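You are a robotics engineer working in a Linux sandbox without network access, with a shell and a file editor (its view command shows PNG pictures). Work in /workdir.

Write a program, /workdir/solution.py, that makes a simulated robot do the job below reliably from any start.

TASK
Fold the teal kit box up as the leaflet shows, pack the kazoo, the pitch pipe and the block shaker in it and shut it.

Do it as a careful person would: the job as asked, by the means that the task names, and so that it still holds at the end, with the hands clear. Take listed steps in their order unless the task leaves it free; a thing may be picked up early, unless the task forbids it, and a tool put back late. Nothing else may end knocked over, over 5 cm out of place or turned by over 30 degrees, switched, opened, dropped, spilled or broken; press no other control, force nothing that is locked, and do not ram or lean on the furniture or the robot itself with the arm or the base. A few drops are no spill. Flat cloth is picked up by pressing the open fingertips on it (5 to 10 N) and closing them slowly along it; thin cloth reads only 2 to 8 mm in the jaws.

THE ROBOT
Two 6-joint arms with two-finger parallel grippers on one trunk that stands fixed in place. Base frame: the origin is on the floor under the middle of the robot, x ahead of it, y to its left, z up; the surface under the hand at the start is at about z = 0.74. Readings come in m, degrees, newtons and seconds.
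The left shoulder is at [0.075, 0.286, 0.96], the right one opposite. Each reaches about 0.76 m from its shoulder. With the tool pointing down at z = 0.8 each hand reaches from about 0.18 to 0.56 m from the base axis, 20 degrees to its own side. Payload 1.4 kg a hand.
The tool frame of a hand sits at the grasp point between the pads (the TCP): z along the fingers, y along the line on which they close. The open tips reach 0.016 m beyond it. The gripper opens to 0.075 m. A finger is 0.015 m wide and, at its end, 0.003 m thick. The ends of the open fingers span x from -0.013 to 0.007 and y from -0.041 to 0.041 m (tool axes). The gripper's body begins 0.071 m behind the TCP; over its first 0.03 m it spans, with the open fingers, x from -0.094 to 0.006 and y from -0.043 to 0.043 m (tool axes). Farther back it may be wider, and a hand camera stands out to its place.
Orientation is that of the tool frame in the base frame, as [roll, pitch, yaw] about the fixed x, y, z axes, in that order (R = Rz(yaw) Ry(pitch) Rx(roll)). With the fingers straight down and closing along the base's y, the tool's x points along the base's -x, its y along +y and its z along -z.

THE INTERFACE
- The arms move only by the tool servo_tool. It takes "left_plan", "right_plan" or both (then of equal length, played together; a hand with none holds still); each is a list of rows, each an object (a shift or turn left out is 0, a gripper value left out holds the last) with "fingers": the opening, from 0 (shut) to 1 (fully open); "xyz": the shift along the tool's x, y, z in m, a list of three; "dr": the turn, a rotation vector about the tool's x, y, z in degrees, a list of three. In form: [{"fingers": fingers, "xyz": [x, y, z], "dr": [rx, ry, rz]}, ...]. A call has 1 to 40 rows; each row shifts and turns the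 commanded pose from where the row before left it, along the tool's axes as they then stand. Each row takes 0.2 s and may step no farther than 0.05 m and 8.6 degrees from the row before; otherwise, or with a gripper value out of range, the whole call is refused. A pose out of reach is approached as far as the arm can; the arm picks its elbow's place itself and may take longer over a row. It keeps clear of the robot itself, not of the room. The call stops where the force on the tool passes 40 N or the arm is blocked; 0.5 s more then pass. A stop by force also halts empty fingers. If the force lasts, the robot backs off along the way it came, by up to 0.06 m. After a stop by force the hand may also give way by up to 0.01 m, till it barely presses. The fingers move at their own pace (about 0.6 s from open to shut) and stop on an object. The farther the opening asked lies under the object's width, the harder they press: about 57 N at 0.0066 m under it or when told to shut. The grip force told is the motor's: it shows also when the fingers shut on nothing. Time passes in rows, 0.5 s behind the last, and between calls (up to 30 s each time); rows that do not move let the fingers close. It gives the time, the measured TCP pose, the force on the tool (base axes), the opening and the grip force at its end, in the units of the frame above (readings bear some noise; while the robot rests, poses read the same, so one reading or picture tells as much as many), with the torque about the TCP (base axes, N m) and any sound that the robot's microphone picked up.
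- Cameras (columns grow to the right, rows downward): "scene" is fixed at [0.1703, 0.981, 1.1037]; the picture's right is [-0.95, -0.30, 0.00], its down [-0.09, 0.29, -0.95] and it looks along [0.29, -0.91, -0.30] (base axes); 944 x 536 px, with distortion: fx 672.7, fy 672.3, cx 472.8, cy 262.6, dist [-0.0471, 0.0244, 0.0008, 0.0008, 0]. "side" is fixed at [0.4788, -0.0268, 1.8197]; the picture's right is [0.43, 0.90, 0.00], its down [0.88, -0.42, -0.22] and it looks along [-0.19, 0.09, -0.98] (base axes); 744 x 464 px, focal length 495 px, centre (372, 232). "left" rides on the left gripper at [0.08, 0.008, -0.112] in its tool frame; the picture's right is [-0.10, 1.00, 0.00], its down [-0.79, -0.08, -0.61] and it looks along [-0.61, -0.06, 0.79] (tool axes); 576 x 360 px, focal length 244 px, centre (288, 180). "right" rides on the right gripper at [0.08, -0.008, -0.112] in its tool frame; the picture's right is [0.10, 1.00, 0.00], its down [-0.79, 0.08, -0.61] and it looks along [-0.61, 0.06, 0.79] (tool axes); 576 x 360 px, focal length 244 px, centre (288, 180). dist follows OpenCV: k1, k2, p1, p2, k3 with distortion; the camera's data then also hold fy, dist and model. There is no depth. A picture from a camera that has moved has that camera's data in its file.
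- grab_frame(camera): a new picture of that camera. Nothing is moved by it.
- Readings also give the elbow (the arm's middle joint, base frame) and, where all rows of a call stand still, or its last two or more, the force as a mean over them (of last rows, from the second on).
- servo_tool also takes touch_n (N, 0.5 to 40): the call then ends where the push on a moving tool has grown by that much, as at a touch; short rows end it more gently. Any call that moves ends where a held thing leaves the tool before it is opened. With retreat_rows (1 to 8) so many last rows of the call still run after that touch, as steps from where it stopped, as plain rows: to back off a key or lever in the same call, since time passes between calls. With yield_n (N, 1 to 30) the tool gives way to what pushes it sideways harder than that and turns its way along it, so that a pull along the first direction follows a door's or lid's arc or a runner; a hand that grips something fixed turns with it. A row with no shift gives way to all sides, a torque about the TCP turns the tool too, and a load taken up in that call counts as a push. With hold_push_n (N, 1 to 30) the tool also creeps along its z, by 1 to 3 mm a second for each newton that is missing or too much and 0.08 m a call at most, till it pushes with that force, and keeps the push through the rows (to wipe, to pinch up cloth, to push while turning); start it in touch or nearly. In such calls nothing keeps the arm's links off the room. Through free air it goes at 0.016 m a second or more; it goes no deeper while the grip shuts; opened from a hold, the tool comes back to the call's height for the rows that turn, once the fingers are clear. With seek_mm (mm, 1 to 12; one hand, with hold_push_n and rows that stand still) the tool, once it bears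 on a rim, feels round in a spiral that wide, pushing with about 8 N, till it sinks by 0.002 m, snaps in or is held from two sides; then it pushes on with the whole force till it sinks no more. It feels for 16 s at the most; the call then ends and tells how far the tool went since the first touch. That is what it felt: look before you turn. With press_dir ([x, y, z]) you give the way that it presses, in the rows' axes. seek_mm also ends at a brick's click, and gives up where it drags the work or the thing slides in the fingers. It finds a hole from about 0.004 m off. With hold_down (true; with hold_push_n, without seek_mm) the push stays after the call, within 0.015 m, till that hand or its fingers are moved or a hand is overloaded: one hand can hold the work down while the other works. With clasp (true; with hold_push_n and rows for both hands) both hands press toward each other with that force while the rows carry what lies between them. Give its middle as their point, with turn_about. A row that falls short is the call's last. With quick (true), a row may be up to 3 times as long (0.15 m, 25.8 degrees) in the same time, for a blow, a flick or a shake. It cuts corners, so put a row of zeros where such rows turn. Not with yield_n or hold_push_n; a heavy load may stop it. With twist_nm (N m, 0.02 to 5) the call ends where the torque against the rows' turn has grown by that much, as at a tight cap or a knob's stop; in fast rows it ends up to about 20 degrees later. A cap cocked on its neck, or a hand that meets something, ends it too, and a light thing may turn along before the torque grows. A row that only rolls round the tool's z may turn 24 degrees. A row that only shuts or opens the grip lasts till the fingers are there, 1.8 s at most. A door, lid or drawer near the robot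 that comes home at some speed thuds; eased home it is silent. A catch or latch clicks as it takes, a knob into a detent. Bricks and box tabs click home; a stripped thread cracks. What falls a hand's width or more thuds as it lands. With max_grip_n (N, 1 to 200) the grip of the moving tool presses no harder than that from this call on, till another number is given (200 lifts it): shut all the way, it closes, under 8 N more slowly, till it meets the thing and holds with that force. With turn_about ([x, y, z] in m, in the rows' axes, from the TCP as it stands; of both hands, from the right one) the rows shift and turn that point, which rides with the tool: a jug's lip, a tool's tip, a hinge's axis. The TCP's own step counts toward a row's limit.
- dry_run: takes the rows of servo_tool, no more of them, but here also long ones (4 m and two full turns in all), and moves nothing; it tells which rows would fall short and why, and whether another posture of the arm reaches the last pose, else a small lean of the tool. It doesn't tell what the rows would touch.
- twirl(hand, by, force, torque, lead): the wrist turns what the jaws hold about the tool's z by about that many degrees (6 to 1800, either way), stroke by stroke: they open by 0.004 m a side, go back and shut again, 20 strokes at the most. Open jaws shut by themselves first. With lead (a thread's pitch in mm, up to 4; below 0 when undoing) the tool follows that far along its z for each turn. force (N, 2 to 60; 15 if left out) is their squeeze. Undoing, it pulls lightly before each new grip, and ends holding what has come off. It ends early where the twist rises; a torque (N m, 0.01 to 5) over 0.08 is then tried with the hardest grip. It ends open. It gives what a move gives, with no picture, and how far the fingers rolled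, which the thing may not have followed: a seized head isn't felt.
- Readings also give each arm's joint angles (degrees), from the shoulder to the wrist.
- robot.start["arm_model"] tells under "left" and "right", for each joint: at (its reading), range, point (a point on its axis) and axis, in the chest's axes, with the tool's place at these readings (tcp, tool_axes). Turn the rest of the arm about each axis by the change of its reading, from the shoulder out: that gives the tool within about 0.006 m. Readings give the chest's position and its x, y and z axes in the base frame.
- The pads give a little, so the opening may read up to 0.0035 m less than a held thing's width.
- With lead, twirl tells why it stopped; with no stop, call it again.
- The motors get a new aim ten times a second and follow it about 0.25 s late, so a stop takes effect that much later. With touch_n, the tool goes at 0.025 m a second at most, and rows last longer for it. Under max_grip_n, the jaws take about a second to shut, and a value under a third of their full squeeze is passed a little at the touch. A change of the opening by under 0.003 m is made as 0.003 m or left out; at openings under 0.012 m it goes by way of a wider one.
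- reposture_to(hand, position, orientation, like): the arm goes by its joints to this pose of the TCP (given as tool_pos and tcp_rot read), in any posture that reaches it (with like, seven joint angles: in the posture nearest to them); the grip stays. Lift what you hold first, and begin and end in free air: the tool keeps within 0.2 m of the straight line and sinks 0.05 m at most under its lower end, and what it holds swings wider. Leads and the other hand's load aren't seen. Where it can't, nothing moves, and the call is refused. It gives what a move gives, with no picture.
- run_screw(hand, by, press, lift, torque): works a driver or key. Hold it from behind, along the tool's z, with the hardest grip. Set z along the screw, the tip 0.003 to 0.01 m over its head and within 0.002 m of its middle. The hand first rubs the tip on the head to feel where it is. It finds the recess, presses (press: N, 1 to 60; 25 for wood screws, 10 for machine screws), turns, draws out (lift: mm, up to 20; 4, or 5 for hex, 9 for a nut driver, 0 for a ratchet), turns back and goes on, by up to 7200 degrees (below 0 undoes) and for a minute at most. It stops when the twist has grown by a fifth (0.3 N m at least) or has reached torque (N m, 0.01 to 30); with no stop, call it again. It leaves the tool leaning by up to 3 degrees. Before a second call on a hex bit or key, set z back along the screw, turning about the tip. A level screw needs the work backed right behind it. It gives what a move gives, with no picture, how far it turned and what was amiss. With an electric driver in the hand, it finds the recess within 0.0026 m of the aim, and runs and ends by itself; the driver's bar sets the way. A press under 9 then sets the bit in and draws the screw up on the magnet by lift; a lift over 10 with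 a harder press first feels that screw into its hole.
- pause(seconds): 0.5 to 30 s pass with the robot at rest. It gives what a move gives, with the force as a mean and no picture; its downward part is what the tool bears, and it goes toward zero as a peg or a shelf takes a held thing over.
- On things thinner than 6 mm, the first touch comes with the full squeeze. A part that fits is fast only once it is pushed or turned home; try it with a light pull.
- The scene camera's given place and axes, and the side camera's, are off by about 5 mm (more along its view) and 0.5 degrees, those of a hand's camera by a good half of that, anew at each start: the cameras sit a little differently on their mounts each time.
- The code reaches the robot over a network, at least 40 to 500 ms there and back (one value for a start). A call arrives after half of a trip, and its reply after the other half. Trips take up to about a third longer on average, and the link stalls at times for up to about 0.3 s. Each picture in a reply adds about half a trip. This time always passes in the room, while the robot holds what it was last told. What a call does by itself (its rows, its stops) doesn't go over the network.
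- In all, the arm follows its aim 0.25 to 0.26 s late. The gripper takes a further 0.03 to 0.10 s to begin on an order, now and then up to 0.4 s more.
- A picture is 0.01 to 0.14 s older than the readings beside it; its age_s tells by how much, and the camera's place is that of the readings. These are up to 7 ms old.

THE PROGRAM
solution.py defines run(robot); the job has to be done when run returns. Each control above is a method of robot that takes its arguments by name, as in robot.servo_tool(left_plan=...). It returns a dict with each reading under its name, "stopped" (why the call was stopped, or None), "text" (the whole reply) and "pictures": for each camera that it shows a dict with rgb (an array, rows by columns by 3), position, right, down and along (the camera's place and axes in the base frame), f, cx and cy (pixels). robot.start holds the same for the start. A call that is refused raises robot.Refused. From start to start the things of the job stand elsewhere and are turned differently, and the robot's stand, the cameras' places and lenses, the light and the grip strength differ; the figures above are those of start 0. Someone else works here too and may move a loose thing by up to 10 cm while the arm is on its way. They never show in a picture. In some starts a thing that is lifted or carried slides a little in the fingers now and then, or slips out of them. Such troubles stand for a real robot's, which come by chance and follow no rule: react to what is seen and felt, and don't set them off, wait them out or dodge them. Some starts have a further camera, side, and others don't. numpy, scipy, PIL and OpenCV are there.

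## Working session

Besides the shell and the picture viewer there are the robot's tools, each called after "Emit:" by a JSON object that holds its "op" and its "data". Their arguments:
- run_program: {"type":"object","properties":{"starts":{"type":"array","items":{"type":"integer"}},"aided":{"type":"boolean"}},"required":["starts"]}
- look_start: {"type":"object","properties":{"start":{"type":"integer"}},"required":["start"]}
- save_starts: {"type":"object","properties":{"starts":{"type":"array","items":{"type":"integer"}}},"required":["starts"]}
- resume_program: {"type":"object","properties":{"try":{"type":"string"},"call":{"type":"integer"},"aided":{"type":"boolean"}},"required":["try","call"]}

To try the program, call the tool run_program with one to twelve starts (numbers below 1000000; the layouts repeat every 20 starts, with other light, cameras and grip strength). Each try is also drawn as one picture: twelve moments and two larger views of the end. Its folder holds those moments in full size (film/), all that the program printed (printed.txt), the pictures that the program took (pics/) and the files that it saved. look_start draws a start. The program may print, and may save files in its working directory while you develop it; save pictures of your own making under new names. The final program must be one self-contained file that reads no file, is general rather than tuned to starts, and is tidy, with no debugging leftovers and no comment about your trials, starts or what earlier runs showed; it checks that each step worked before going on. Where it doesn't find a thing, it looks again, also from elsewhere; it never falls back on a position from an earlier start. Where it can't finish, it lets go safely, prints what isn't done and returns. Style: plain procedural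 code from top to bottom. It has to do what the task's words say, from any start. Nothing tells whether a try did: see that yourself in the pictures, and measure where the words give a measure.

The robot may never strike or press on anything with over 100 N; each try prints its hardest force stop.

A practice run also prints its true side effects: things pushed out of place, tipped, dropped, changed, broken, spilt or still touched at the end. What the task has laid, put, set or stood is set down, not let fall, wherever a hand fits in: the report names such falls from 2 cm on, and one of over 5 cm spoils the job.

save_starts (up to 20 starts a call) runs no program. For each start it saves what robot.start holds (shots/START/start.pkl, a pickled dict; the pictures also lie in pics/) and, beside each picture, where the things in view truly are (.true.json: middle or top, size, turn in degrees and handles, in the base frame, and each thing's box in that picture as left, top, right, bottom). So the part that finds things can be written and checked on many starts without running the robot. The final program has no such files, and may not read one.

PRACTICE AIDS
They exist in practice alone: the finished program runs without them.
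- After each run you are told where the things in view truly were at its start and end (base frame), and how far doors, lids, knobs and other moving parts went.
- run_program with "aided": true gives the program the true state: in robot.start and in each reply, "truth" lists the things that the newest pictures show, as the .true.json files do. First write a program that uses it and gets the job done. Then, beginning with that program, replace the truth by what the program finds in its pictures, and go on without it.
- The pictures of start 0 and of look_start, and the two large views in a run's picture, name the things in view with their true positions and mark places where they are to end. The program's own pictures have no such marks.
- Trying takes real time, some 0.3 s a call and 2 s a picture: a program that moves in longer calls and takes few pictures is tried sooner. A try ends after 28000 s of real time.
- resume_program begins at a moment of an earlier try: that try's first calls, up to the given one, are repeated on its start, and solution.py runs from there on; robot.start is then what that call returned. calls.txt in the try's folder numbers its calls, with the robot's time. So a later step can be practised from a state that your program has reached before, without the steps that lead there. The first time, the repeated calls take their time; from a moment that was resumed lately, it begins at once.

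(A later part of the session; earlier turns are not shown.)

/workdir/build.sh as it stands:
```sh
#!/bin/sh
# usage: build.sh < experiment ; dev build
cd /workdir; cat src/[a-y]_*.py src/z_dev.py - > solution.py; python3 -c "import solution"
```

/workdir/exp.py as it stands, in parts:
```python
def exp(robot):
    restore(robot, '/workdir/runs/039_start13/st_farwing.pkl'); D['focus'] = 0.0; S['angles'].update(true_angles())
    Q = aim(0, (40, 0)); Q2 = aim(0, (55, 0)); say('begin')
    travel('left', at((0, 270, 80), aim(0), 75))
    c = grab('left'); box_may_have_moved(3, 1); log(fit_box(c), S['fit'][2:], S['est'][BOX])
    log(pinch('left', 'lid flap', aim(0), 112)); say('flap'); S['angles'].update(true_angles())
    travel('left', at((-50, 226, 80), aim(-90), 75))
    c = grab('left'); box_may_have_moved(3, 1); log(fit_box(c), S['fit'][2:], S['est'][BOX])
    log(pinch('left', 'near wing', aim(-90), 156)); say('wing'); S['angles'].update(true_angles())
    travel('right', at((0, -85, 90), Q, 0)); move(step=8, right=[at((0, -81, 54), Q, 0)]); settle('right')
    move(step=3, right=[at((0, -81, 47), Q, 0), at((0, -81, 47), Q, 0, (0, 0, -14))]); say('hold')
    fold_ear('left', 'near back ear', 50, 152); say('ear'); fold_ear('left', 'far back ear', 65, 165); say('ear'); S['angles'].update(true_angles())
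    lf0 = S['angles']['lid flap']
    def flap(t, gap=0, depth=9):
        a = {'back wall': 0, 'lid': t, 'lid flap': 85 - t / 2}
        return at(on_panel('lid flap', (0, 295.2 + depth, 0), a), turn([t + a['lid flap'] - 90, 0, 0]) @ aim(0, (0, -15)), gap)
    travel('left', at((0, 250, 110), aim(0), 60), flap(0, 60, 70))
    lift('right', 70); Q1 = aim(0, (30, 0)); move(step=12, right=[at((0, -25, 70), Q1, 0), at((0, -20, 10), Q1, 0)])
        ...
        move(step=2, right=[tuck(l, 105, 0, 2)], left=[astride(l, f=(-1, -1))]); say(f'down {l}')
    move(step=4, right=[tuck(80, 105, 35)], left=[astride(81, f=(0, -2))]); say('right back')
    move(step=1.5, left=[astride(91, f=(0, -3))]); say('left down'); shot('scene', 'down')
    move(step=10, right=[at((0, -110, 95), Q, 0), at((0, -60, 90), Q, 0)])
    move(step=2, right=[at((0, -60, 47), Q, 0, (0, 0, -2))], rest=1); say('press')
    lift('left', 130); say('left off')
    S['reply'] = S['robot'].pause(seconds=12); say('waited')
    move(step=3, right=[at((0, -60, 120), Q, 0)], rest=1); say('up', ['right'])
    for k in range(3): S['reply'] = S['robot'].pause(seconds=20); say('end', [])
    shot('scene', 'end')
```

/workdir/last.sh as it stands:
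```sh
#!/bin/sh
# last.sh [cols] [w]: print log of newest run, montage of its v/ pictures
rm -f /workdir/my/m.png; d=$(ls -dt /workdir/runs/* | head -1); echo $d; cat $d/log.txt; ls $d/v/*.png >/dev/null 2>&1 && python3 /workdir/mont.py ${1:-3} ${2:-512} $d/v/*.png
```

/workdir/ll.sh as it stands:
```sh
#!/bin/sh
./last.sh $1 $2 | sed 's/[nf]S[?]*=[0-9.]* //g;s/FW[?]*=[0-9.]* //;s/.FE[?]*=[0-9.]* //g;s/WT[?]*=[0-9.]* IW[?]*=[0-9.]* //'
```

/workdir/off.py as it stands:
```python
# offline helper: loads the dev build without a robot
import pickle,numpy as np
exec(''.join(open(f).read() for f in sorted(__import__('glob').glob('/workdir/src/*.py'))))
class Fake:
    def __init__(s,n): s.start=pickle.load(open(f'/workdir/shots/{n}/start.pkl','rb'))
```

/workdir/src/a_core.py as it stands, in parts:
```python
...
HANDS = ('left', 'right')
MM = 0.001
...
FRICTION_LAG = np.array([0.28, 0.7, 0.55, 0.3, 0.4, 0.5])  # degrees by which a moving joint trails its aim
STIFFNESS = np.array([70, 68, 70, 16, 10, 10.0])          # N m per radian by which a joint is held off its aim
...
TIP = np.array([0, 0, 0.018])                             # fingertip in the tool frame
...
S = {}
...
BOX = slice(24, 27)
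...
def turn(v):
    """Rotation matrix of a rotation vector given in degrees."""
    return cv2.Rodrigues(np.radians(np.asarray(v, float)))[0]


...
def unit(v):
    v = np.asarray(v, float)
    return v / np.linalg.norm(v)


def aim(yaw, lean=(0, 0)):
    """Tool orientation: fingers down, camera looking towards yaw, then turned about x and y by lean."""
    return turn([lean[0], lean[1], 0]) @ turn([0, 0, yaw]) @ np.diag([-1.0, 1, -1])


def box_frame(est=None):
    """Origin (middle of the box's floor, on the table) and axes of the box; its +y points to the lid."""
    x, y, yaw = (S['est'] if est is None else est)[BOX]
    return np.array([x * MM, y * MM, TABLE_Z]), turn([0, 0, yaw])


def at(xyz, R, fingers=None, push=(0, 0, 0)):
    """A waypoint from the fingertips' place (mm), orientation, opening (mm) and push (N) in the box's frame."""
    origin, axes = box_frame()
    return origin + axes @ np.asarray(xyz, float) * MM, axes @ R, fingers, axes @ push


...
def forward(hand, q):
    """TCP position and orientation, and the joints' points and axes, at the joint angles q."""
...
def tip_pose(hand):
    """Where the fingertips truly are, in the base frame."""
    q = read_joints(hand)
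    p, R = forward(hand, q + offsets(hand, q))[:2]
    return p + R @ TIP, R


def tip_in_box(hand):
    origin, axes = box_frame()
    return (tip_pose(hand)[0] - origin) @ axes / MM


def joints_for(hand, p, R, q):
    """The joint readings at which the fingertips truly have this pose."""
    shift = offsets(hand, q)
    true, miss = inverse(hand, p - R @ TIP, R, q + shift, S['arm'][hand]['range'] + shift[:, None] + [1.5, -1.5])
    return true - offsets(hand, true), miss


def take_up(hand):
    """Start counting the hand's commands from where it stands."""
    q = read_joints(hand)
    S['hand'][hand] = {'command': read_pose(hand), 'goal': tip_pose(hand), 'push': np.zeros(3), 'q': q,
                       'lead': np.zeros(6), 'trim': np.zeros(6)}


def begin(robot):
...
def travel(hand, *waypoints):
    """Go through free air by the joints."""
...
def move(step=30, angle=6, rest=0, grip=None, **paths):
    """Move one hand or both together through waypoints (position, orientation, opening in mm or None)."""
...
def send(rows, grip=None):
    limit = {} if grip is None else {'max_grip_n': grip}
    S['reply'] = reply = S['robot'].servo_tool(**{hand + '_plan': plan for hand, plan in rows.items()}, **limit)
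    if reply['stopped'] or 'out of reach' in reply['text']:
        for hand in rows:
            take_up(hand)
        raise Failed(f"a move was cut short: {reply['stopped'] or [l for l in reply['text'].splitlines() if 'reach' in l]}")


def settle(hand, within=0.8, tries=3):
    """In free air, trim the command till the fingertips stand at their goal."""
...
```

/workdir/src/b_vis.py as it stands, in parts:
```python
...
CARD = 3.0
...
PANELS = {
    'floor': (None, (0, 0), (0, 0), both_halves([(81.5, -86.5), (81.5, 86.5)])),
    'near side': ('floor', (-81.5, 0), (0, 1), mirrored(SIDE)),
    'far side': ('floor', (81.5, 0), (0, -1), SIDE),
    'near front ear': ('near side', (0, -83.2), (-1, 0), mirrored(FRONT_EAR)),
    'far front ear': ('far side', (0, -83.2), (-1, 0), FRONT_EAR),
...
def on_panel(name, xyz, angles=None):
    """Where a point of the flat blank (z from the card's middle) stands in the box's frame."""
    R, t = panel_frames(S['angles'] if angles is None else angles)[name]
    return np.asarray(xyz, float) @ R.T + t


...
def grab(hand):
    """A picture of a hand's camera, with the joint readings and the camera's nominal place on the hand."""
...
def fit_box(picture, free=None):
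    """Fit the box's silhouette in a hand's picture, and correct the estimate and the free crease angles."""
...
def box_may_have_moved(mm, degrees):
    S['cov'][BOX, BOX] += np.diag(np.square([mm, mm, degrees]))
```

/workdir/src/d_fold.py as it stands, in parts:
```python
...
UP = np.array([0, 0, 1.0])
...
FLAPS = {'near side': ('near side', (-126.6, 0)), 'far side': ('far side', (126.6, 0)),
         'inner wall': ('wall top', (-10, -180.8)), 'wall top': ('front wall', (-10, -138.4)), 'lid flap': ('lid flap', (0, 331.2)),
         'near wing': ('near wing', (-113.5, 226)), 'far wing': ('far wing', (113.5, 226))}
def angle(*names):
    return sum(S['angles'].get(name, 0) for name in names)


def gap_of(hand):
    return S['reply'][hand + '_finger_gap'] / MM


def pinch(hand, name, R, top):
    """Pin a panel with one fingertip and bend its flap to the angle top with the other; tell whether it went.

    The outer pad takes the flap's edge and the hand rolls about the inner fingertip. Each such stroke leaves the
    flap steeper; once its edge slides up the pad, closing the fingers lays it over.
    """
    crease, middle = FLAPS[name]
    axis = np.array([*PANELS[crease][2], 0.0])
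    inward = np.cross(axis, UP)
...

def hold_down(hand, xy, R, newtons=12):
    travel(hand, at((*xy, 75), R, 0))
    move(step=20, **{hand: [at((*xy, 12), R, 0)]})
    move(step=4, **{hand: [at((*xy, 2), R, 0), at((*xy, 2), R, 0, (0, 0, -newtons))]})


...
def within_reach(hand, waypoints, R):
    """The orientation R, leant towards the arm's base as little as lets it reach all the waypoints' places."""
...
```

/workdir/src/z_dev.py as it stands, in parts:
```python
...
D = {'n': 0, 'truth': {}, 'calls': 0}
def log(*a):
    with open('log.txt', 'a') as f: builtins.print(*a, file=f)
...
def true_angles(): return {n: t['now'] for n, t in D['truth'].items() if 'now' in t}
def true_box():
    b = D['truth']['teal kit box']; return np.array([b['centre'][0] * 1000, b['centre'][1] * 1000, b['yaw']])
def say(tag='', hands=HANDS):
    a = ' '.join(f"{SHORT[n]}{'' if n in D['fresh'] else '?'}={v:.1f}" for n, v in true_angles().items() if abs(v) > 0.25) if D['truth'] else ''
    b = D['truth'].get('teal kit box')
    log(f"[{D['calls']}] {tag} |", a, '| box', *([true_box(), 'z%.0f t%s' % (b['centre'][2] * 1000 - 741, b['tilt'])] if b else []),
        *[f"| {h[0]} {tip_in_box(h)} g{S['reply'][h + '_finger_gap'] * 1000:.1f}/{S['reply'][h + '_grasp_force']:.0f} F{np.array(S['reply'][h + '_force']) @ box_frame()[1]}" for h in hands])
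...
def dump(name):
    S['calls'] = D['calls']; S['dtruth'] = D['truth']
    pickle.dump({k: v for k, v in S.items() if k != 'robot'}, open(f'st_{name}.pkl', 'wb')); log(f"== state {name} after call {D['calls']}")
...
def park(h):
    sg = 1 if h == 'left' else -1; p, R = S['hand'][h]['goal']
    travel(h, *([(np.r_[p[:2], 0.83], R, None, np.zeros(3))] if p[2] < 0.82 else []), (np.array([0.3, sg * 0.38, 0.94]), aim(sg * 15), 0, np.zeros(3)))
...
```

View /workdir/my/top.png

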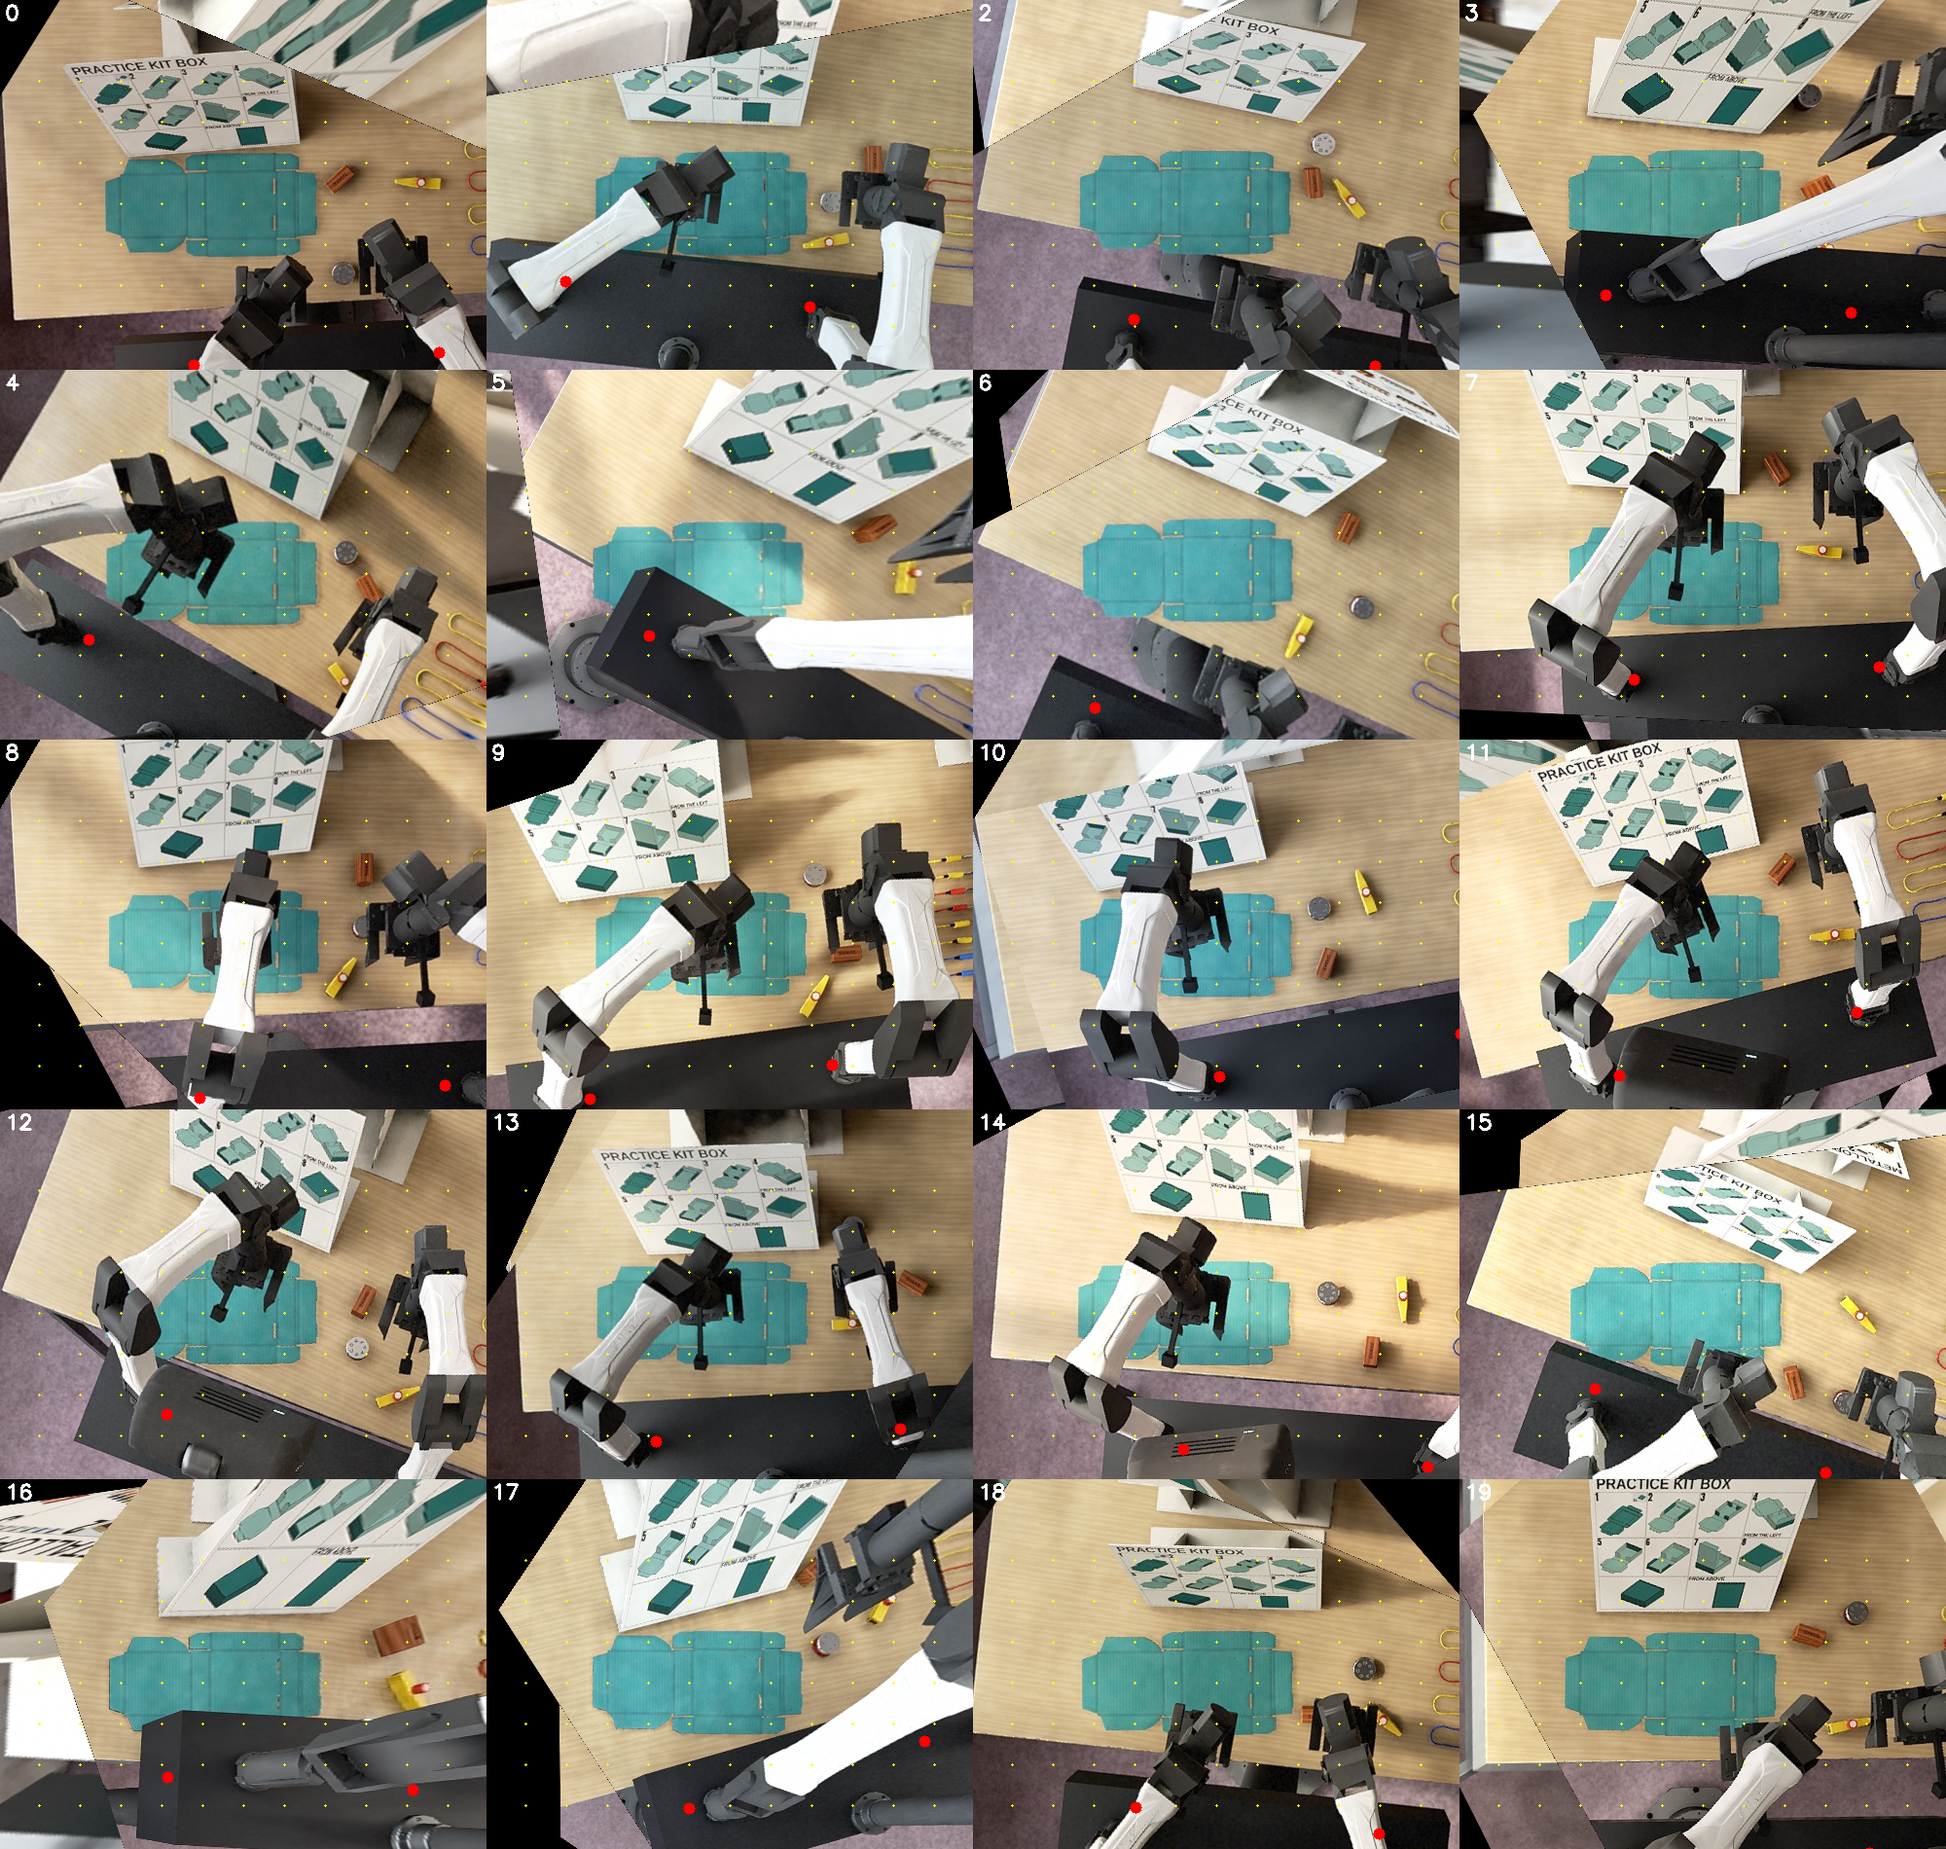

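```bash
cd /workdir; python3 - <<'EOF'
s = open('src/d_fold.py').read()
a, b = s.index('def pinch('), s.index('def hold_down')
new = '''def pinch(hand, name, R, top, inside):
    """Pin a panel with one fingertip and bend its flap up with the other; tell the angle that it went to.

    The outer pad takes the flap's edge and the hand rolls about the inner fingertip. Each such stroke leaves the
    flap steeper; once its edge slides up the pad, closing the fingers lays it over to the angle top.
    """
    crease, middle = FLAPS[name]
    axis = np.array([*PANELS[crease][2], 0.0])
    inward = np.cross(axis, UP)
    depth = (np.array([*PANELS[crease][1], 0]) - [*middle, 0]) @ inward
    hinge = np.array([*middle, 2.0]) + depth * inward
    edge = on_panel(name, (*middle, 0))
    outside, high = max(0, (hinge - edge) @ inward), edge[2]
    inside = min(inside, 67 - outside)
    wide = min(75, inside + outside + 9 + high / 5)
    cos, sin = np.cos(np.radians(ROLL)), np.sin(np.radians(ROLL))

    def pose(roll, gap, order, push=P['N'], z=0, side=0):
        Q = turn(axis * roll)
        return at(hinge + inside * inward + z * UP - Q @ inward * gap / 2, Q @ R, order, side * inward - push * UP)

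    def gap_at(degrees):
        slope = np.radians(175 - degrees)
        return (inside * np.sin(slope) - CARD / 2 * np.cos(slope)) / np.sin(slope + np.radians(ROLL))

    def note(tag):
        y = box_frame()[1].T @ tip_pose(hand)[1][:, 1]; y *= np.sign(y @ inward); r = -np.degrees(np.arcsin(y[2])); F = np.array(S['reply'][hand + '_force']) @ box_frame()[1]
        t = tip_in_box(hand) + y * gap_of(hand) / 2
        D['notes'].append(f"{tag} r{r:.0f} i{(t - hinge) @ inward:.0f} z{t[2]:.0f} g{gap_of(hand):.1f}/{S['reply'][hand + '_grasp_force']:.0f} F{F @ inward:.0f},{F[2]:.0f} A{sum(true_angles().get(c, 0) for c in {crease, name}):.0f} b{(true_box()[:2] - b0) @ inward[:2]:.0f}")

    D['notes'] = [f'a{inside:.0f}']; b0 = true_box()[:2]
    move(step=15, grip=200, **{hand: [pose(-2, wide, wide, 0, high + 20), pose(-2, wide, wide, 0, 6)]})
    settle(hand)
    move(step=4, **{hand: [pose(-2, wide, wide, 0, 1), pose(-2, wide, wide, 16)]}); note('land')
    steep = inside * cos + 0.5 * depth
    move(step=2.5, grip=15 if high < 6 else 8, rest=4, **{hand: [pose(-2, max(steep, inside + outside), steep, 16)]}); note('closed')
    rolls = np.r_[np.arange(-1.2, 4, 0.8), np.arange(4, ROLL + 0.1, 1.5)] if high < 12 else np.arange(1, ROLL + 0.1, 3)
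    gaps = inside * np.cos(np.radians(rolls)) + np.sqrt(np.maximum(0, depth ** 2 - (high + inside * np.sin(np.radians(rolls))) ** 2))
    path = [pose(roll, max(steep, g), steep, side=P['side']) for roll, g in zip(rolls, gaps)]
    move(grip=P['G'], **{hand: path[:len(path) // 2]}); note('half')
    move(rest=3, **{hand: path[len(path) // 2:]}); note('rolled')
    reached = ROLL + np.degrees(np.arcsin(min(0.7, (high + inside * sin) / depth)))
    if gap_of(hand) < steep + 2 and high > 10:
        upright = gap_at(min(top, 100))
        move(step=1, rest=4, **{hand: [pose(ROLL, upright, upright - 1, side=P['side'])]}); note(f'upright {upright:.1f}')
        if gap_of(hand) < upright + 3:
            reached = top
            for g in np.arange(gap_at(top), upright - 3, 6)[::-1]:
                move(step=1.5, rest=2, grip=13, **{hand: [pose(ROLL, g, g - 1, side=P['side'])]}); note(f'over {g:.1f}')
    S['reply'] = S['robot'].pause(seconds=14 if reached == top else 8); note('held')
    move(step=8, grip=200, **{hand: [pose(ROLL, g, g, 12) for g in np.linspace(gap_of(hand), wide, 6)[1:]]
                              + [pose(ROLL, wide, wide, 0), pose(ROLL, wide, wide, 0, 15), pose(0, wide, wide, 0, 70)]})
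    log('    ', ' | '.join(D['notes']))
    return reached


ROLL = 34
P = {'N': 20, 'G': 7, 'side': 2}


'''
open('src/d_fold.py', 'w').write(s[:a] + new + s[b:])
s = open('src/a_core.py').read()
s = s.replace("""    if reply['stopped'] or 'out of reach' in reply['text']:
        for hand in rows:
            take_up(hand)
""", """    if reply['stopped'] or 'out of reach' in reply['text']:
        for hand in rows:
            take_up(hand)
        if 'left the tool' in reply['text']:
            log('   left the tool'); return
""")
open('src/a_core.py', 'w').write(s)
e = open('exp.py').read()
e = e.replace("""    log(pinch('left', 'lid flap', aim(0), 112)); say('flap'); S['angles'].update(true_angles())
""", """    for k in range(4):
        r = pinch('left', 'lid flap', aim(0), 112, 26 if k == 0 else 30); say(f'flap {r}', []); S['angles'].update(true_angles())
        c = grab('left'); box_may_have_moved(3, 1); fit_box(c)
        if angle('lid flap') > 52: break
""")
e = e.replace("""    log(pinch('left', 'near wing', aim(-90), 156)); say('wing'); S['angles'].update(true_angles())
""", """    for k in range(3):
        r = pinch('left', 'near wing', aim(-90), 158, 30 + 4 * k); say(f'wing {r}', []); S['angles'].update(true_angles())
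        c = grab('left'); box_may_have_moved(3, 1); fit_box(c)
        if angle('near wing') > 86: break
    dump('wing')
""")
open('exp.py', 'w').write(e)
EOF
./build.sh < exp.py
```

```text
(no output)
```

Emit:
{"op": "resume_program", "data": {"try": "039_start13", "call": 416, "aided": true}}

```text
start 13: the program ran to its end; ended at 1178 s after 47 calls; force stops 1, the hardest at 49 N; side effects: wb box lid is still touched; picture: runs/049_start13/film.png
truly, at the start (base frame, m): teal kit box middle [0.365, 0.103, 0.741], turned -3.0 degrees; kazoo middle [0.323, -0.196, 0.753], turned 91.0 degrees; teal kit box inside top [0.365, 0.104, 0.743], turned -3.0 degrees; pitch pipe middle [0.555, -0.205, 0.749], turned 166.0 degrees; block shaker middle [0.412, -0.341, 0.755], turned -123.0 degrees; teal kit box left side middle [0.261, 0.108, 0.741], turned to 0.0 degrees (shut 90.0, open 0.0); teal kit box front wall middle [0.359, -0.007, 0.741], turned to -0.0 degrees (shut 90.0, open 0.0); teal kit box left front ear middle [0.255, -0.003, 0.741], turned to -0.0 degrees (shut 90.0, open 0.0); teal kit box wall top middle [0.357, -0.032, 0.741], turned to -0.0 degrees (shut 90.0, open 0.0); teal kit box inner wall middle [0.356, -0.058, 0.741], turned to 0.0 degrees (shut 90.0, open 0.0); teal kit box back wall middle [0.371, 0.212, 0.741], turned to -0.0 degrees (shut 90.0, open 0.0); teal kit box right side middle [0.469, 0.097, 0.741], turned to 0.0 degrees (shut 90.0, open 0.0); teal kit box left back ear middle [0.267, 0.217, 0.741], turned to 0.0 degrees (shut 90.0, open 0.0); teal kit box right front ear middle [0.462, -0.015, 0.741], turned to -0.0 degrees (shut 90.0, open 0.0); teal kit box right back ear middle [0.475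, 0.205, 0.741], turned to 0.0 degrees (shut 90.0, open 0.0); leaflet middle [0.61, 0.089, 0.873], turned -91.0 degrees
truly, at the end (base frame, m): teal kit box middle [0.328, 0.09, 0.742], turned -1.0 degrees; kazoo middle [0.323, -0.196, 0.753], turned 91.0 degrees; teal kit box inside top [0.328, 0.091, 0.743], turned -1.0 degrees; pitch pipe middle [0.555, -0.205, 0.749], turned 166.0 degrees; block shaker middle [0.412, -0.341, 0.755], turned -123.0 degrees; teal kit box left lid wing middle [0.253, 0.308, 0.758], turned to 78.2 degrees (shut 90.0, open 0.0); teal kit box lid middle [0.333, 0.303, 0.741], turned to 0.0 degrees (shut 90.0, open 0.0); teal kit box lid flap middle [0.335, 0.39, 0.759], turned to 70.5 degrees (shut 90.0, open 0.0); teal kit box left back ear middle [0.274, 0.178, 0.765], turned to 82.7 degrees (shut 90.0, open 0.0); teal kit box back wall middle [0.331, 0.199, 0.742], turned to -0.0 degrees (shut 90.0, open 0.0); teal kit box right lid wing middle [0.412, 0.304, 0.759], turned to 86.4 degrees (shut 90.0, open 0.0); teal kit box right back ear middle [0.388, 0.18, 0.764], turned to 70.8 degrees (shut 90.0, open 0.0); teal kit box left side middle [0.246, 0.092, 0.764], turned to 88.7 degrees (shut 90.0, open 0.0); teal kit box right side middle [0.41, 0.088, 0.764], turned to 88.7 degrees (shut 90.0, open 0.0); yellow patch lead middle [0.345, -0.557, 0.743]; blue patch lead middle [0.265, -0.557, 0.743]
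truly, parts that move: teal kit box left side turns from 90 (shut) to 0 (open) degrees: 0 at the start, 0 to 88.7 on the way, 88.7 at the end; teal kit box front wall turns from 90 (shut) to 0 (open) degrees: -0 at the start, -0 to -0 on the way, -0 at the end; teal kit box left front ear turns from 90 (shut) to 0 (open) degrees: -0 at the start, -0 to -0 on the way, -0 at the end; teal kit box wall top turns from 90 (shut) to 0 (open) degrees: -0 at the start, -0 to -0 on the way, -0 at the end; teal kit box inner wall turns from 90 (shut) to 0 (open) degrees: 0 at the start, 0 to 0 on the way, 0 at the end; teal kit box back wall turns from 90 (shut) to 0 (open) degrees: -0 at the start, -0 to -0 on the way, -0 at the end; teal kit box right side turns from 90 (shut) to 0 (open) degrees: 0 at the start, 0 to 88.7 on the way, 88.7 at the end; teal kit box left back ear turns from 90 (shut) to 0 (open) degrees: 0 at the start, 0 to 82.8 on the way, 82.7 at the end
```

```bash
cd /workdir; ./ll.sh 3 520 | cut -c1-660 | sed 's/ z0 t0//; s/[nf]BE?=[0-9.]* //g'
```

```text
/workdir/runs/049_start13
[416] begin | nBE=82.8 fBE=70.8 nW=77.9 fW=86.5 | box [329.  92.   1.] z1 t0 | l [ 86.3 226.2  71. ] g74.9/0 F[-3.8 -0.5  0.8] | r [ -38.  -468.   199.8] g0.0/36 F[ 2.4 -0.7  0. ]
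144 (144, 160, array([-2.2, -1.2,  0.5, -0.2, -0.1,  0.3])) [331.8  87.6   0.1]
     a26 | land r-2 i25 z-0 g70.7/0 F3,17 A0 b0 | closed r-2 i23 z-1 g59.5/10 F-3,16 A0 b-2 | half r12 i23 z-0 g56.3/11 F-7,17 A24 b-2 | rolled r34 i21 z-0 g44.8/7 F-6,19 A51 b2 | held r34 i21 z-0 g44.8/7 F-6,19 A51 b2
[426] flap 60.56889097508642 | nBE=82.7 fBE=70.8 nW=77.9 LF=26.7 fW=86.5 | box [329.  89.   1.] z1 t0
     a30 | land r-2 i30 z-1 g74.2/0 F1,17 A27 b0 | closed r-2 i29 z-0 g61.8/6 F-3,15 A27 b-3 | half r15 i29 z-0 g50.6/4 F-5,19 A64 b-2 | rolled r33 i30 z-0 g42.9/0 F-5,22 A89 b-2 | upright 30.2 r33 i29 z-0 g28.5/0 F-5,21 A113 b-2 | over 26.2 r34 i29 z-0 g24.3/0 F-5,20 A119 b-2 | held r34 i30 z-0 g24.3/0 F-7,21 A119 b-2
[439] flap 112 | nBE=82.7 fBE=70.8 nW=77.9 LF=70.6 fW=86.4 | box [329.  91.   1.] z1 t0
134 (134, 154, array([-1.5,  1.2, -0.7, -0. ,  0. ,  0.4])) [330.9  84.5  -0. ]
   left the tool
     a30 | land r-1 i24 z0 g54.1/0 F-2,25 A78 b0 | closed r-1 i24 z0 g44.8/0 F-4,22 A78 b0 | half r18 i24 z1 g44.2/0 F-4,20 A78 b0 | rolled r36 i25 z0 g44.2/0 F-3,17 A81 b0 | upright 30.2 r36 i21 z0 g27.8/0 F-3,16 A105 b0 | over 21.4 r37 i20 z0 g19.8/0 F-4,15 A117 b0 | over 15.4 r37 i19 z0 g13.4/0 F-4,13 A127 b0 | over 9.4 r41 i3 z8 g9.0/2 F2,1 A117 b-4 | held r41 i3 z8 g8.6/2 F1,1 A117 b-4
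[456] wing 158 | nBE=82.7 fBE=70.8 nW=78.2 LF=70.5 fW=86.4 | box [328.  89.  -1.]
ERR Failed('a move was cut short: stopped in row 6 (left hand): the force on the tool passed its limit at 49 N (the readings are from after the stop); the commanded pose is now the measured one') ["exp:r = pinch('left', 'near wing', aim(-90), 158, 30 + 4 * k); say(f'wing ", 'pinch:move(step=4, **{hand: [pose(-2, wide, wide, 0, 1), pose(-2, wide, wide', 'move:play({hand: solve(hand, poses[hand] + poses[hand][-1:] * rest) for han', 'play:send({hand: [step_to(hand, *row) for row in path[first:first + 40]] fo']
[462] end | nBE=82.7 fBE=70.8 nW=78.2 LF=70.5 fW=86.4 | box [328.  90.  -1.] z1 t0 | l [-76.6 226.5   0.3] g57.6/0 F[-0.8 -0.4  3. ] | r [ -14.6 -465.1  199.4] g0.0/36 F[0.6 0.3 0.1]
```

```bash
cd /workdir; cat > /tmp/t.py <<'EOF'
import sys; sys.path.insert(0,'/workdir')
from off import *
begin(Fake(13)); h='left'
print(S['arm'][h]['range'].T, S['arm'][h]['point'].round(3)*1000)
q=S['hand'][h]['q']
for x,y in ((.24,.31),(.255,.31),(.28,.31),(.31,.31),(.35,.31),(.25,.2),(.25,.1),(.33,.4),(.42,.3)):
  for roll in (-2,34):
    q,m=joints_for(h,np.array([x,y,.742]),aim(-90,(0,roll)),q)
    p,R,pts,ax=forward(h,q); J=np.cross(ax,p+R@TIP-pts).T
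    C=J@np.diag(1/STIFFNESS)@J.T*1000
    Jf=np.r_[J,ax.T]; fr=np.radians(FRICTION_LAG)*STIFFNESS
    W=np.abs(np.linalg.inv(Jf.T))@fr
    print(x,y,roll,q.round(0),round(m*1000,1),'give mm/N down',np.round(C[:,2],2).tolist(),'lat',round(C[0,0],2),'fric N',W[:3].round(1))
EOF
python3 /tmp/t.py; ls runs/049_start13; tail -12 runs/049_start13/calls.txt | cut -c1-250
```

```text
[[-148.  -88.    2.  -88.    2. -118.]
 [ 173.  118.  175.   88.  178.  118.]] [[  60.  300.  919.]
 [  76.  288.  960.]
 [ 163.  226. 1202.]
 [ 368.   78. 1193.]
 [ 400.   54. 1120.]
 [ 368.   77. 1084.]]
0.24 0.31 -2 [ 11.   7. 158.  13.  90. -79.] 0.0 give mm/N down [1.53, 0.53, 0.78] lat 8.14 fric N [5.7 3.4 5.9]
0.24 0.31 34 [  7.  38. 121.  54.  86. -84.] 0.0 give mm/N down [-1.48, 0.66, 1.86] lat 6.35 fric N [5.5 2.1 3. ]
0.255 0.31 -2 [ 10.  10. 154.  13.  90. -80.] 0.0 give mm/N down [1.61, 0.54, 0.88] lat 8.14 fric N [5.5 3.1 5.5]
0.255 0.31 34 [  6.  40. 117.  56.  86. -85.] 0.0 give mm/N down [-1.38, 0.65, 1.93] lat 6.29 fric N [5.6 2.  2.9]
0.28 0.31 -2 [  9.  14. 149.  15.  90. -81.] 0.0 give mm/N down [1.74, 0.55, 1.05] lat 8.12 fric N [5.4 2.8 4.8]
0.28 0.31 34 [  6.  44. 109.  60.  87. -85.] 0.0 give mm/N down [-1.21, 0.63, 2.07] lat 6.17 fric N [5.9 1.9 2.6]
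0.31 0.31 -2 [  8.  18. 141.  18.  90. -82.] 0.0 give mm/N down [1.9, 0.56, 1.29] lat 8.06 fric N [5.4 2.5 4.2]
0.31 0.31 34 [  5.  48. 100.  65.  87. -85.] 0.0 give mm/N down [-1.02, 0.62, 2.27] lat 6.0 fric N [6.4 1.8 2.4]
0.35 0.31 -2 [  7.  24. 131.  22.  90. -83.] 0.0 give mm/N down [2.11, 0.57, 1.66] lat 7.95 fric N [5.5 2.1 3.6]
0.35 0.31 34 [  5.  55.  86.  72.  87. -86.] 0.0 give mm/N down [-0.79, 0.61, 2.59] lat 5.74 fric N [7.4 1.7 2.2]
0.25 0.2 -2 [ 38.  16. 144.  17.  91. -52.] 0.0 give mm/N down [1.34, -0.15, 0.93] lat 6.56 fric N [5.2 4.7 4.4]
0.25 0.2 34 [ 26.  43. 110.  58.  76. -68.] 0.0 give mm/N down [-1.29, 0.48, 2.01] lat 5.78 fric N [6.  3.5 2.7]
0.25 0.1 -2 [ 53.  27. 126.  25.  92. -37.] 0.0 give mm/N down [1.24, -0.67, 1.39] lat 5.72 fric N [4.4 5.2 3.4]
0.25 0.1 34 [ 40.  51.  94.  63.  69. -55.] 0.0 give mm/N down [-1.01, 0.08, 2.36] lat 5.3 fric N [6.3 4.8 2.3]
0.33 0.4 -2 [ -12.   22.  136.   20.   90. -102.] 0.0 give mm/N down [2.11, 1.23, 1.68] lat 8.04 fric N [5.5 2.7 3.8]
0.33 0.4 34 [ -9.  52.  93.  69.  95. -97.] 0.0 give mm/N down [-0.71, 0.8, 2.51] lat 5.8 fric N [6.9 2.1 2.3]
0.42 0.3 -2 [  7.  35. 112.  30.  90. -83.] 0.0 give mm/N down [2.46, 0.52, 2.44] lat 7.61 fric N [6.  1.9 2.9]
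0.42 0.3 34 [  5.  71.  53.  87.  87. -86.] 14.1 give mm/N down [-0.23, 0.57, 3.24] lat 5.42 fric N [13.1  2.1  1.9]
calls.txt
film
film.png
log.txt
pics
printed.txt
solution.py
v
452 1146.3 s servo_tool
453 1148.0 s servo_tool
454 1149.6 s servo_tool
455 1164.4 s pause
456 1168.8 s servo_tool
457 1169.2 s grab_frame
458 1171.6 s servo_tool
459 1172.7 s servo_tool
460 1173.8 s servo_tool
461 1174.8 s servo_tool
462 1176.9 s servo_tool
463 1177.3 s grab_frame
```

```bash
cd /workdir
python3 - <<'EOF'
s = open('src/d_fold.py').read()
s = s.replace("""    def gap_at(degrees):
        slope = np.radians(175 - degrees)
        return (inside * np.sin(slope) - CARD / 2 * np.cos(slope)) / np.sin(slope + np.radians(ROLL))
""", """    def pinned():
        R_now = box_frame()[1].T @ tip_pose(hand)[1]
        return (tip_in_box(hand) - hinge) @ inward + abs(R_now[:, 1] @ inward) * gap_of(hand) / 2

    def gap_at(degrees):
        if degrees < 90 + ROLL:
            return (pinned() - 2.5) * cos + depth * np.cos(np.radians(degrees - ROLL))
        slope = np.radians(176 - degrees)
        return ((pinned() - 2.5) * np.sin(slope) - CARD / 2 * np.cos(slope)) / np.sin(slope + np.radians(ROLL))
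""")
s = s.replace("""    move(step=4, **{hand: [pose(-2, wide, wide, 0, 1), pose(-2, wide, wide, 16)]}); note('land')
""", """    move(step=3, **{hand: [pose(-2, wide, wide, 0, -1.5), pose(-2, wide, wide, 4, -1), pose(-2, wide, wide, 15)]}); note('land')
""")
s = s.replace("""        upright = gap_at(min(top, 100))
        move(step=1, rest=4, **{hand: [pose(ROLL, upright, upright - 1, side=P['side'])]}); note(f'upright {upright:.1f}')
        if gap_of(hand) < upright + 3:
            reached = top
            for g in np.arange(gap_at(top), upright - 3, 6)[::-1]:
                move(step=1.5, rest=2, grip=13, **{hand: [pose(ROLL, g, g - 1, side=P['side'])]}); note(f'over {g:.1f}')
""", """        upright = gap_at(min(top, 115))
        move(step=1, rest=4, **{hand: [pose(ROLL, upright, upright, side=P['side'])]}); note(f'upright {upright:.1f}')
        if gap_of(hand) < upright + 3:
            reached = top
            if top > 115:
                move(step=2, **{hand: [pose(ROLL, gap_at(top), None, side=P['side'])]}); note(f'pre {gap_at(top):.1f}')
                send({hand: [{'fingers': gap_at(top) / 75}] + [{}] * 6}, 13); note('over')
""")
s += '''

def slide_box(place, spots):
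    """Press a fingertip of each hand on its spot of the card, and slide the box to place (x, y, yaw)."""
    first = S['est'][BOX].copy()

    def tip(hand, share):
        origin, axes = box_frame(np.r_[np.zeros(24), first + share * (place - first)])
        return origin + axes @ [*spots[hand], 1] * MM

    leans = {hand: within_reach(hand, [[tip(hand, share) + UP * z] for share in (0, 1) for z in (0, 0.07)], R)
             for hand, R in (('left', aim(0, (-12, 0))), ('right', aim(20, (25, 0))))}
    for hand in HANDS:
        travel(hand, (tip(hand, 0) + 0.075 * UP, leans[hand], 0, np.zeros(3)))
    move(step=20, **{hand: [(tip(hand, 0) + 0.012 * UP, leans[hand], 0, np.zeros(3))] for hand in HANDS})
    move(step=3, **{hand: [(tip(hand, 0), leans[hand], 0, -push * UP) for push in (0, 5)] for hand in HANDS})
    landed = {hand: (tip_pose(hand)[0] - tip(hand, 0)) * [1, 1, 0] for hand in HANDS}
    pull = {hand: 2.5 * unit(tip(hand, 1) - tip(hand, 0)) for hand in HANDS}
    say('landed')
    move(step=5, rest=1, **{hand: [(tip(hand, share) + landed[hand], leans[hand], 0, pull[hand] - 5 * UP)
                                   for share in np.linspace(0, 1, 5)] for hand in HANDS})
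    ahead = {hand: np.zeros(3) for hand in HANDS}
    for _ in range(4):
        short = {hand: (tip(hand, 1) + landed[hand] - tip_pose(hand)[0]) * [1, 1, 0] for hand in HANDS}
        say(f'short {[(v / MM)[:2] for v in short.values()]}')
        if max(np.linalg.norm(v) for v in short.values()) < 5 * MM:
            break
        ahead = {hand: ahead[hand] + short[hand] for hand in HANDS}
        move(step=4, rest=1, **{hand: [(tip(hand, 1) + landed[hand] + ahead[hand], leans[hand], 0, pull[hand] - 5 * UP)] for hand in HANDS})
    ends = {hand: np.r_[tip_pose(hand)[0][:2], tip(hand, 1)[2]] for hand in HANDS}
    move(step=12, **{hand: [(ends[hand] + z * UP, leans[hand], 0, -push * UP) for z, push in ((0, 5), (0, 0), (0.075, 0))] for hand in HANDS})
    (a, b), (c, d) = [(ends[hand] - landed[hand])[:2] / MM for hand in HANDS], [np.array(spots[hand]) for hand in HANDS]
    yaw = np.degrees(np.angle(complex(*(a - b)) / complex(*(c - d))))
    S['est'][BOX] = *((a + b) / 2 - turn([0, 0, yaw])[:2, :2] @ (c + d) / 2), yaw
    box_may_have_moved(6, 2)
'''
open('src/d_fold.py', 'w').write(s)
e = open('exp.py').read()
e = e.replace("""    travel('left', at((-50, 226, 80), aim(-90), 75))
""", """    slide_box(np.array([382, 20, 0.]), {'left': (0, 180), 'right': (0, -20)}); say(f"slid {S['est'][BOX]}"); park('right')
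    travel('left', at((-50, 226, 80), aim(-90), 75))
""")
e = e.replace("158, 30 + 4 * k", "158, 34")
open('exp.py', 'w').write(e)
EOF
./build.sh < exp.py
```

```text
(no output)
```

Emit:
{"op": "resume_program", "data": {"try": "039_start13", "call": 416, "aided": true}}

```text
start 13: the program ran to its end; ended at 1576 s after 150 calls; force stops 0; side effects: wb box lid is still touched; picture: runs/050_start13/film.png
truly, at the start (base frame, m): teal kit box middle [0.365, 0.103, 0.741], turned -3.0 degrees; kazoo middle [0.323, -0.196, 0.753], turned 91.0 degrees; teal kit box inside top [0.365, 0.104, 0.743], turned -3.0 degrees; pitch pipe middle [0.555, -0.205, 0.749], turned 166.0 degrees; block shaker middle [0.412, -0.341, 0.755], turned -123.0 degrees; teal kit box left side middle [0.261, 0.108, 0.741], turned to 0.0 degrees (shut 90.0, open 0.0); teal kit box front wall middle [0.359, -0.007, 0.741], turned to -0.0 degrees (shut 90.0, open 0.0); teal kit box left front ear middle [0.255, -0.003, 0.741], turned to -0.0 degrees (shut 90.0, open 0.0); teal kit box wall top middle [0.357, -0.032, 0.741], turned to -0.0 degrees (shut 90.0, open 0.0); teal kit box inner wall middle [0.356, -0.058, 0.741], turned to 0.0 degrees (shut 90.0, open 0.0); teal kit box back wall middle [0.371, 0.212, 0.741], turned to -0.0 degrees (shut 90.0, open 0.0); teal kit box right side middle [0.469, 0.097, 0.741], turned to 0.0 degrees (shut 90.0, open 0.0); teal kit box left back ear middle [0.267, 0.217, 0.741], turned to 0.0 degrees (shut 90.0, open 0.0); teal kit box right front ear middle [0.462, -0.015, 0.741], turned to -0.0 degrees (shut 90.0, open 0.0); teal kit box right back ear middle [0.475, 0.205, 0.741], turned to 0.0 degrees (shut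 90.0, open 0.0); leaflet middle [0.61, 0.089, 0.873], turned -91.0 degrees
truly, at the end (base frame, m): teal kit box middle [0.371, -0.14, 0.741], turned -4.0 degrees; kazoo middle [0.301, -0.289, 0.753], turned 88.0 degrees; teal kit box inside top [0.371, -0.138, 0.743], turned -4.0 degrees; pitch pipe middle [0.555, -0.205, 0.749], turned 166.0 degrees; block shaker middle [0.412, -0.341, 0.755], turned -123.0 degrees; teal kit box lid flap middle [0.383, 0.045, 0.917], turned to 65.4 degrees (shut 90.0, open 0.0); teal kit box lid middle [0.382, 0.023, 0.829], turned to 48.0 degrees (shut 90.0, open 0.0); teal kit box right lid wing middle [0.459, 0.003, 0.839], turned to 86.4 degrees (shut 90.0, open 0.0); teal kit box left lid wing middle [0.305, 0.014, 0.839], turned to 93.0 degrees (shut 90.0, open 0.0); teal kit box right back ear middle [0.433, -0.062, 0.764], turned to 92.7 degrees (shut 90.0, open 0.0); teal kit box left back ear middle [0.32, -0.05, 0.764], turned to 84.1 degrees (shut 90.0, open 0.0); teal kit box back wall middle [0.378, -0.032, 0.748], turned to 17.6 degrees (shut 90.0, open 0.0); teal kit box right side middle [0.452, -0.145, 0.764], turned to 88.8 degrees (shut 90.0, open 0.0); teal kit box left side middle [0.289, -0.134, 0.764], turned to 88.8 degrees (shut 90.0, open 0.0); teal kit box wall top middle [0.365, -0.223, 0.787], turned to 84.1 degrees (shut 90.0, open 0.0); teal kit box inner wall middle [0.365, -0.219, 0.765], turned to 95.0 degrees (shut 90.0, open 0.0)
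truly, parts that move: teal kit box left side turns from 90 (shut) to 0 (open) degrees: 0 at the start, 0 to 88.9 on the way, 88.8 at the end; teal kit box front wall turns from 90 (shut) to 0 (open) degrees: -0 at the start, -0 to 90.6 on the way, 89.4 at the end; teal kit box left front ear turns from 90 (shut) to 0 (open) degrees: -0 at the start, -0 to -0 on the way, -0 at the end; teal kit box wall top turns from 90 (shut) to 0 (open) degrees: -0 at the start, -0 to 84.1 on the way, 84.1 at the end; teal kit box inner wall turns from 90 (shut) to 0 (open) degrees: 0 at the start, 0 to 97.6 on the way, 95 at the end; teal kit box back wall turns from 90 (shut) to 0 (open) degrees: -0 at the start, -0.1 to 37.6 on the way, 17.6 at the end; teal kit box right side turns from 90 (shut) to 0 (open) degrees: 0 at the start, 0 to 88.9 on the way, 88.8 at the end; teal kit box left back ear turns from 90 (shut) to 0 (open) degrees: 0 at the start, 0 to 138.2 on the way, 84.1 at the end
```

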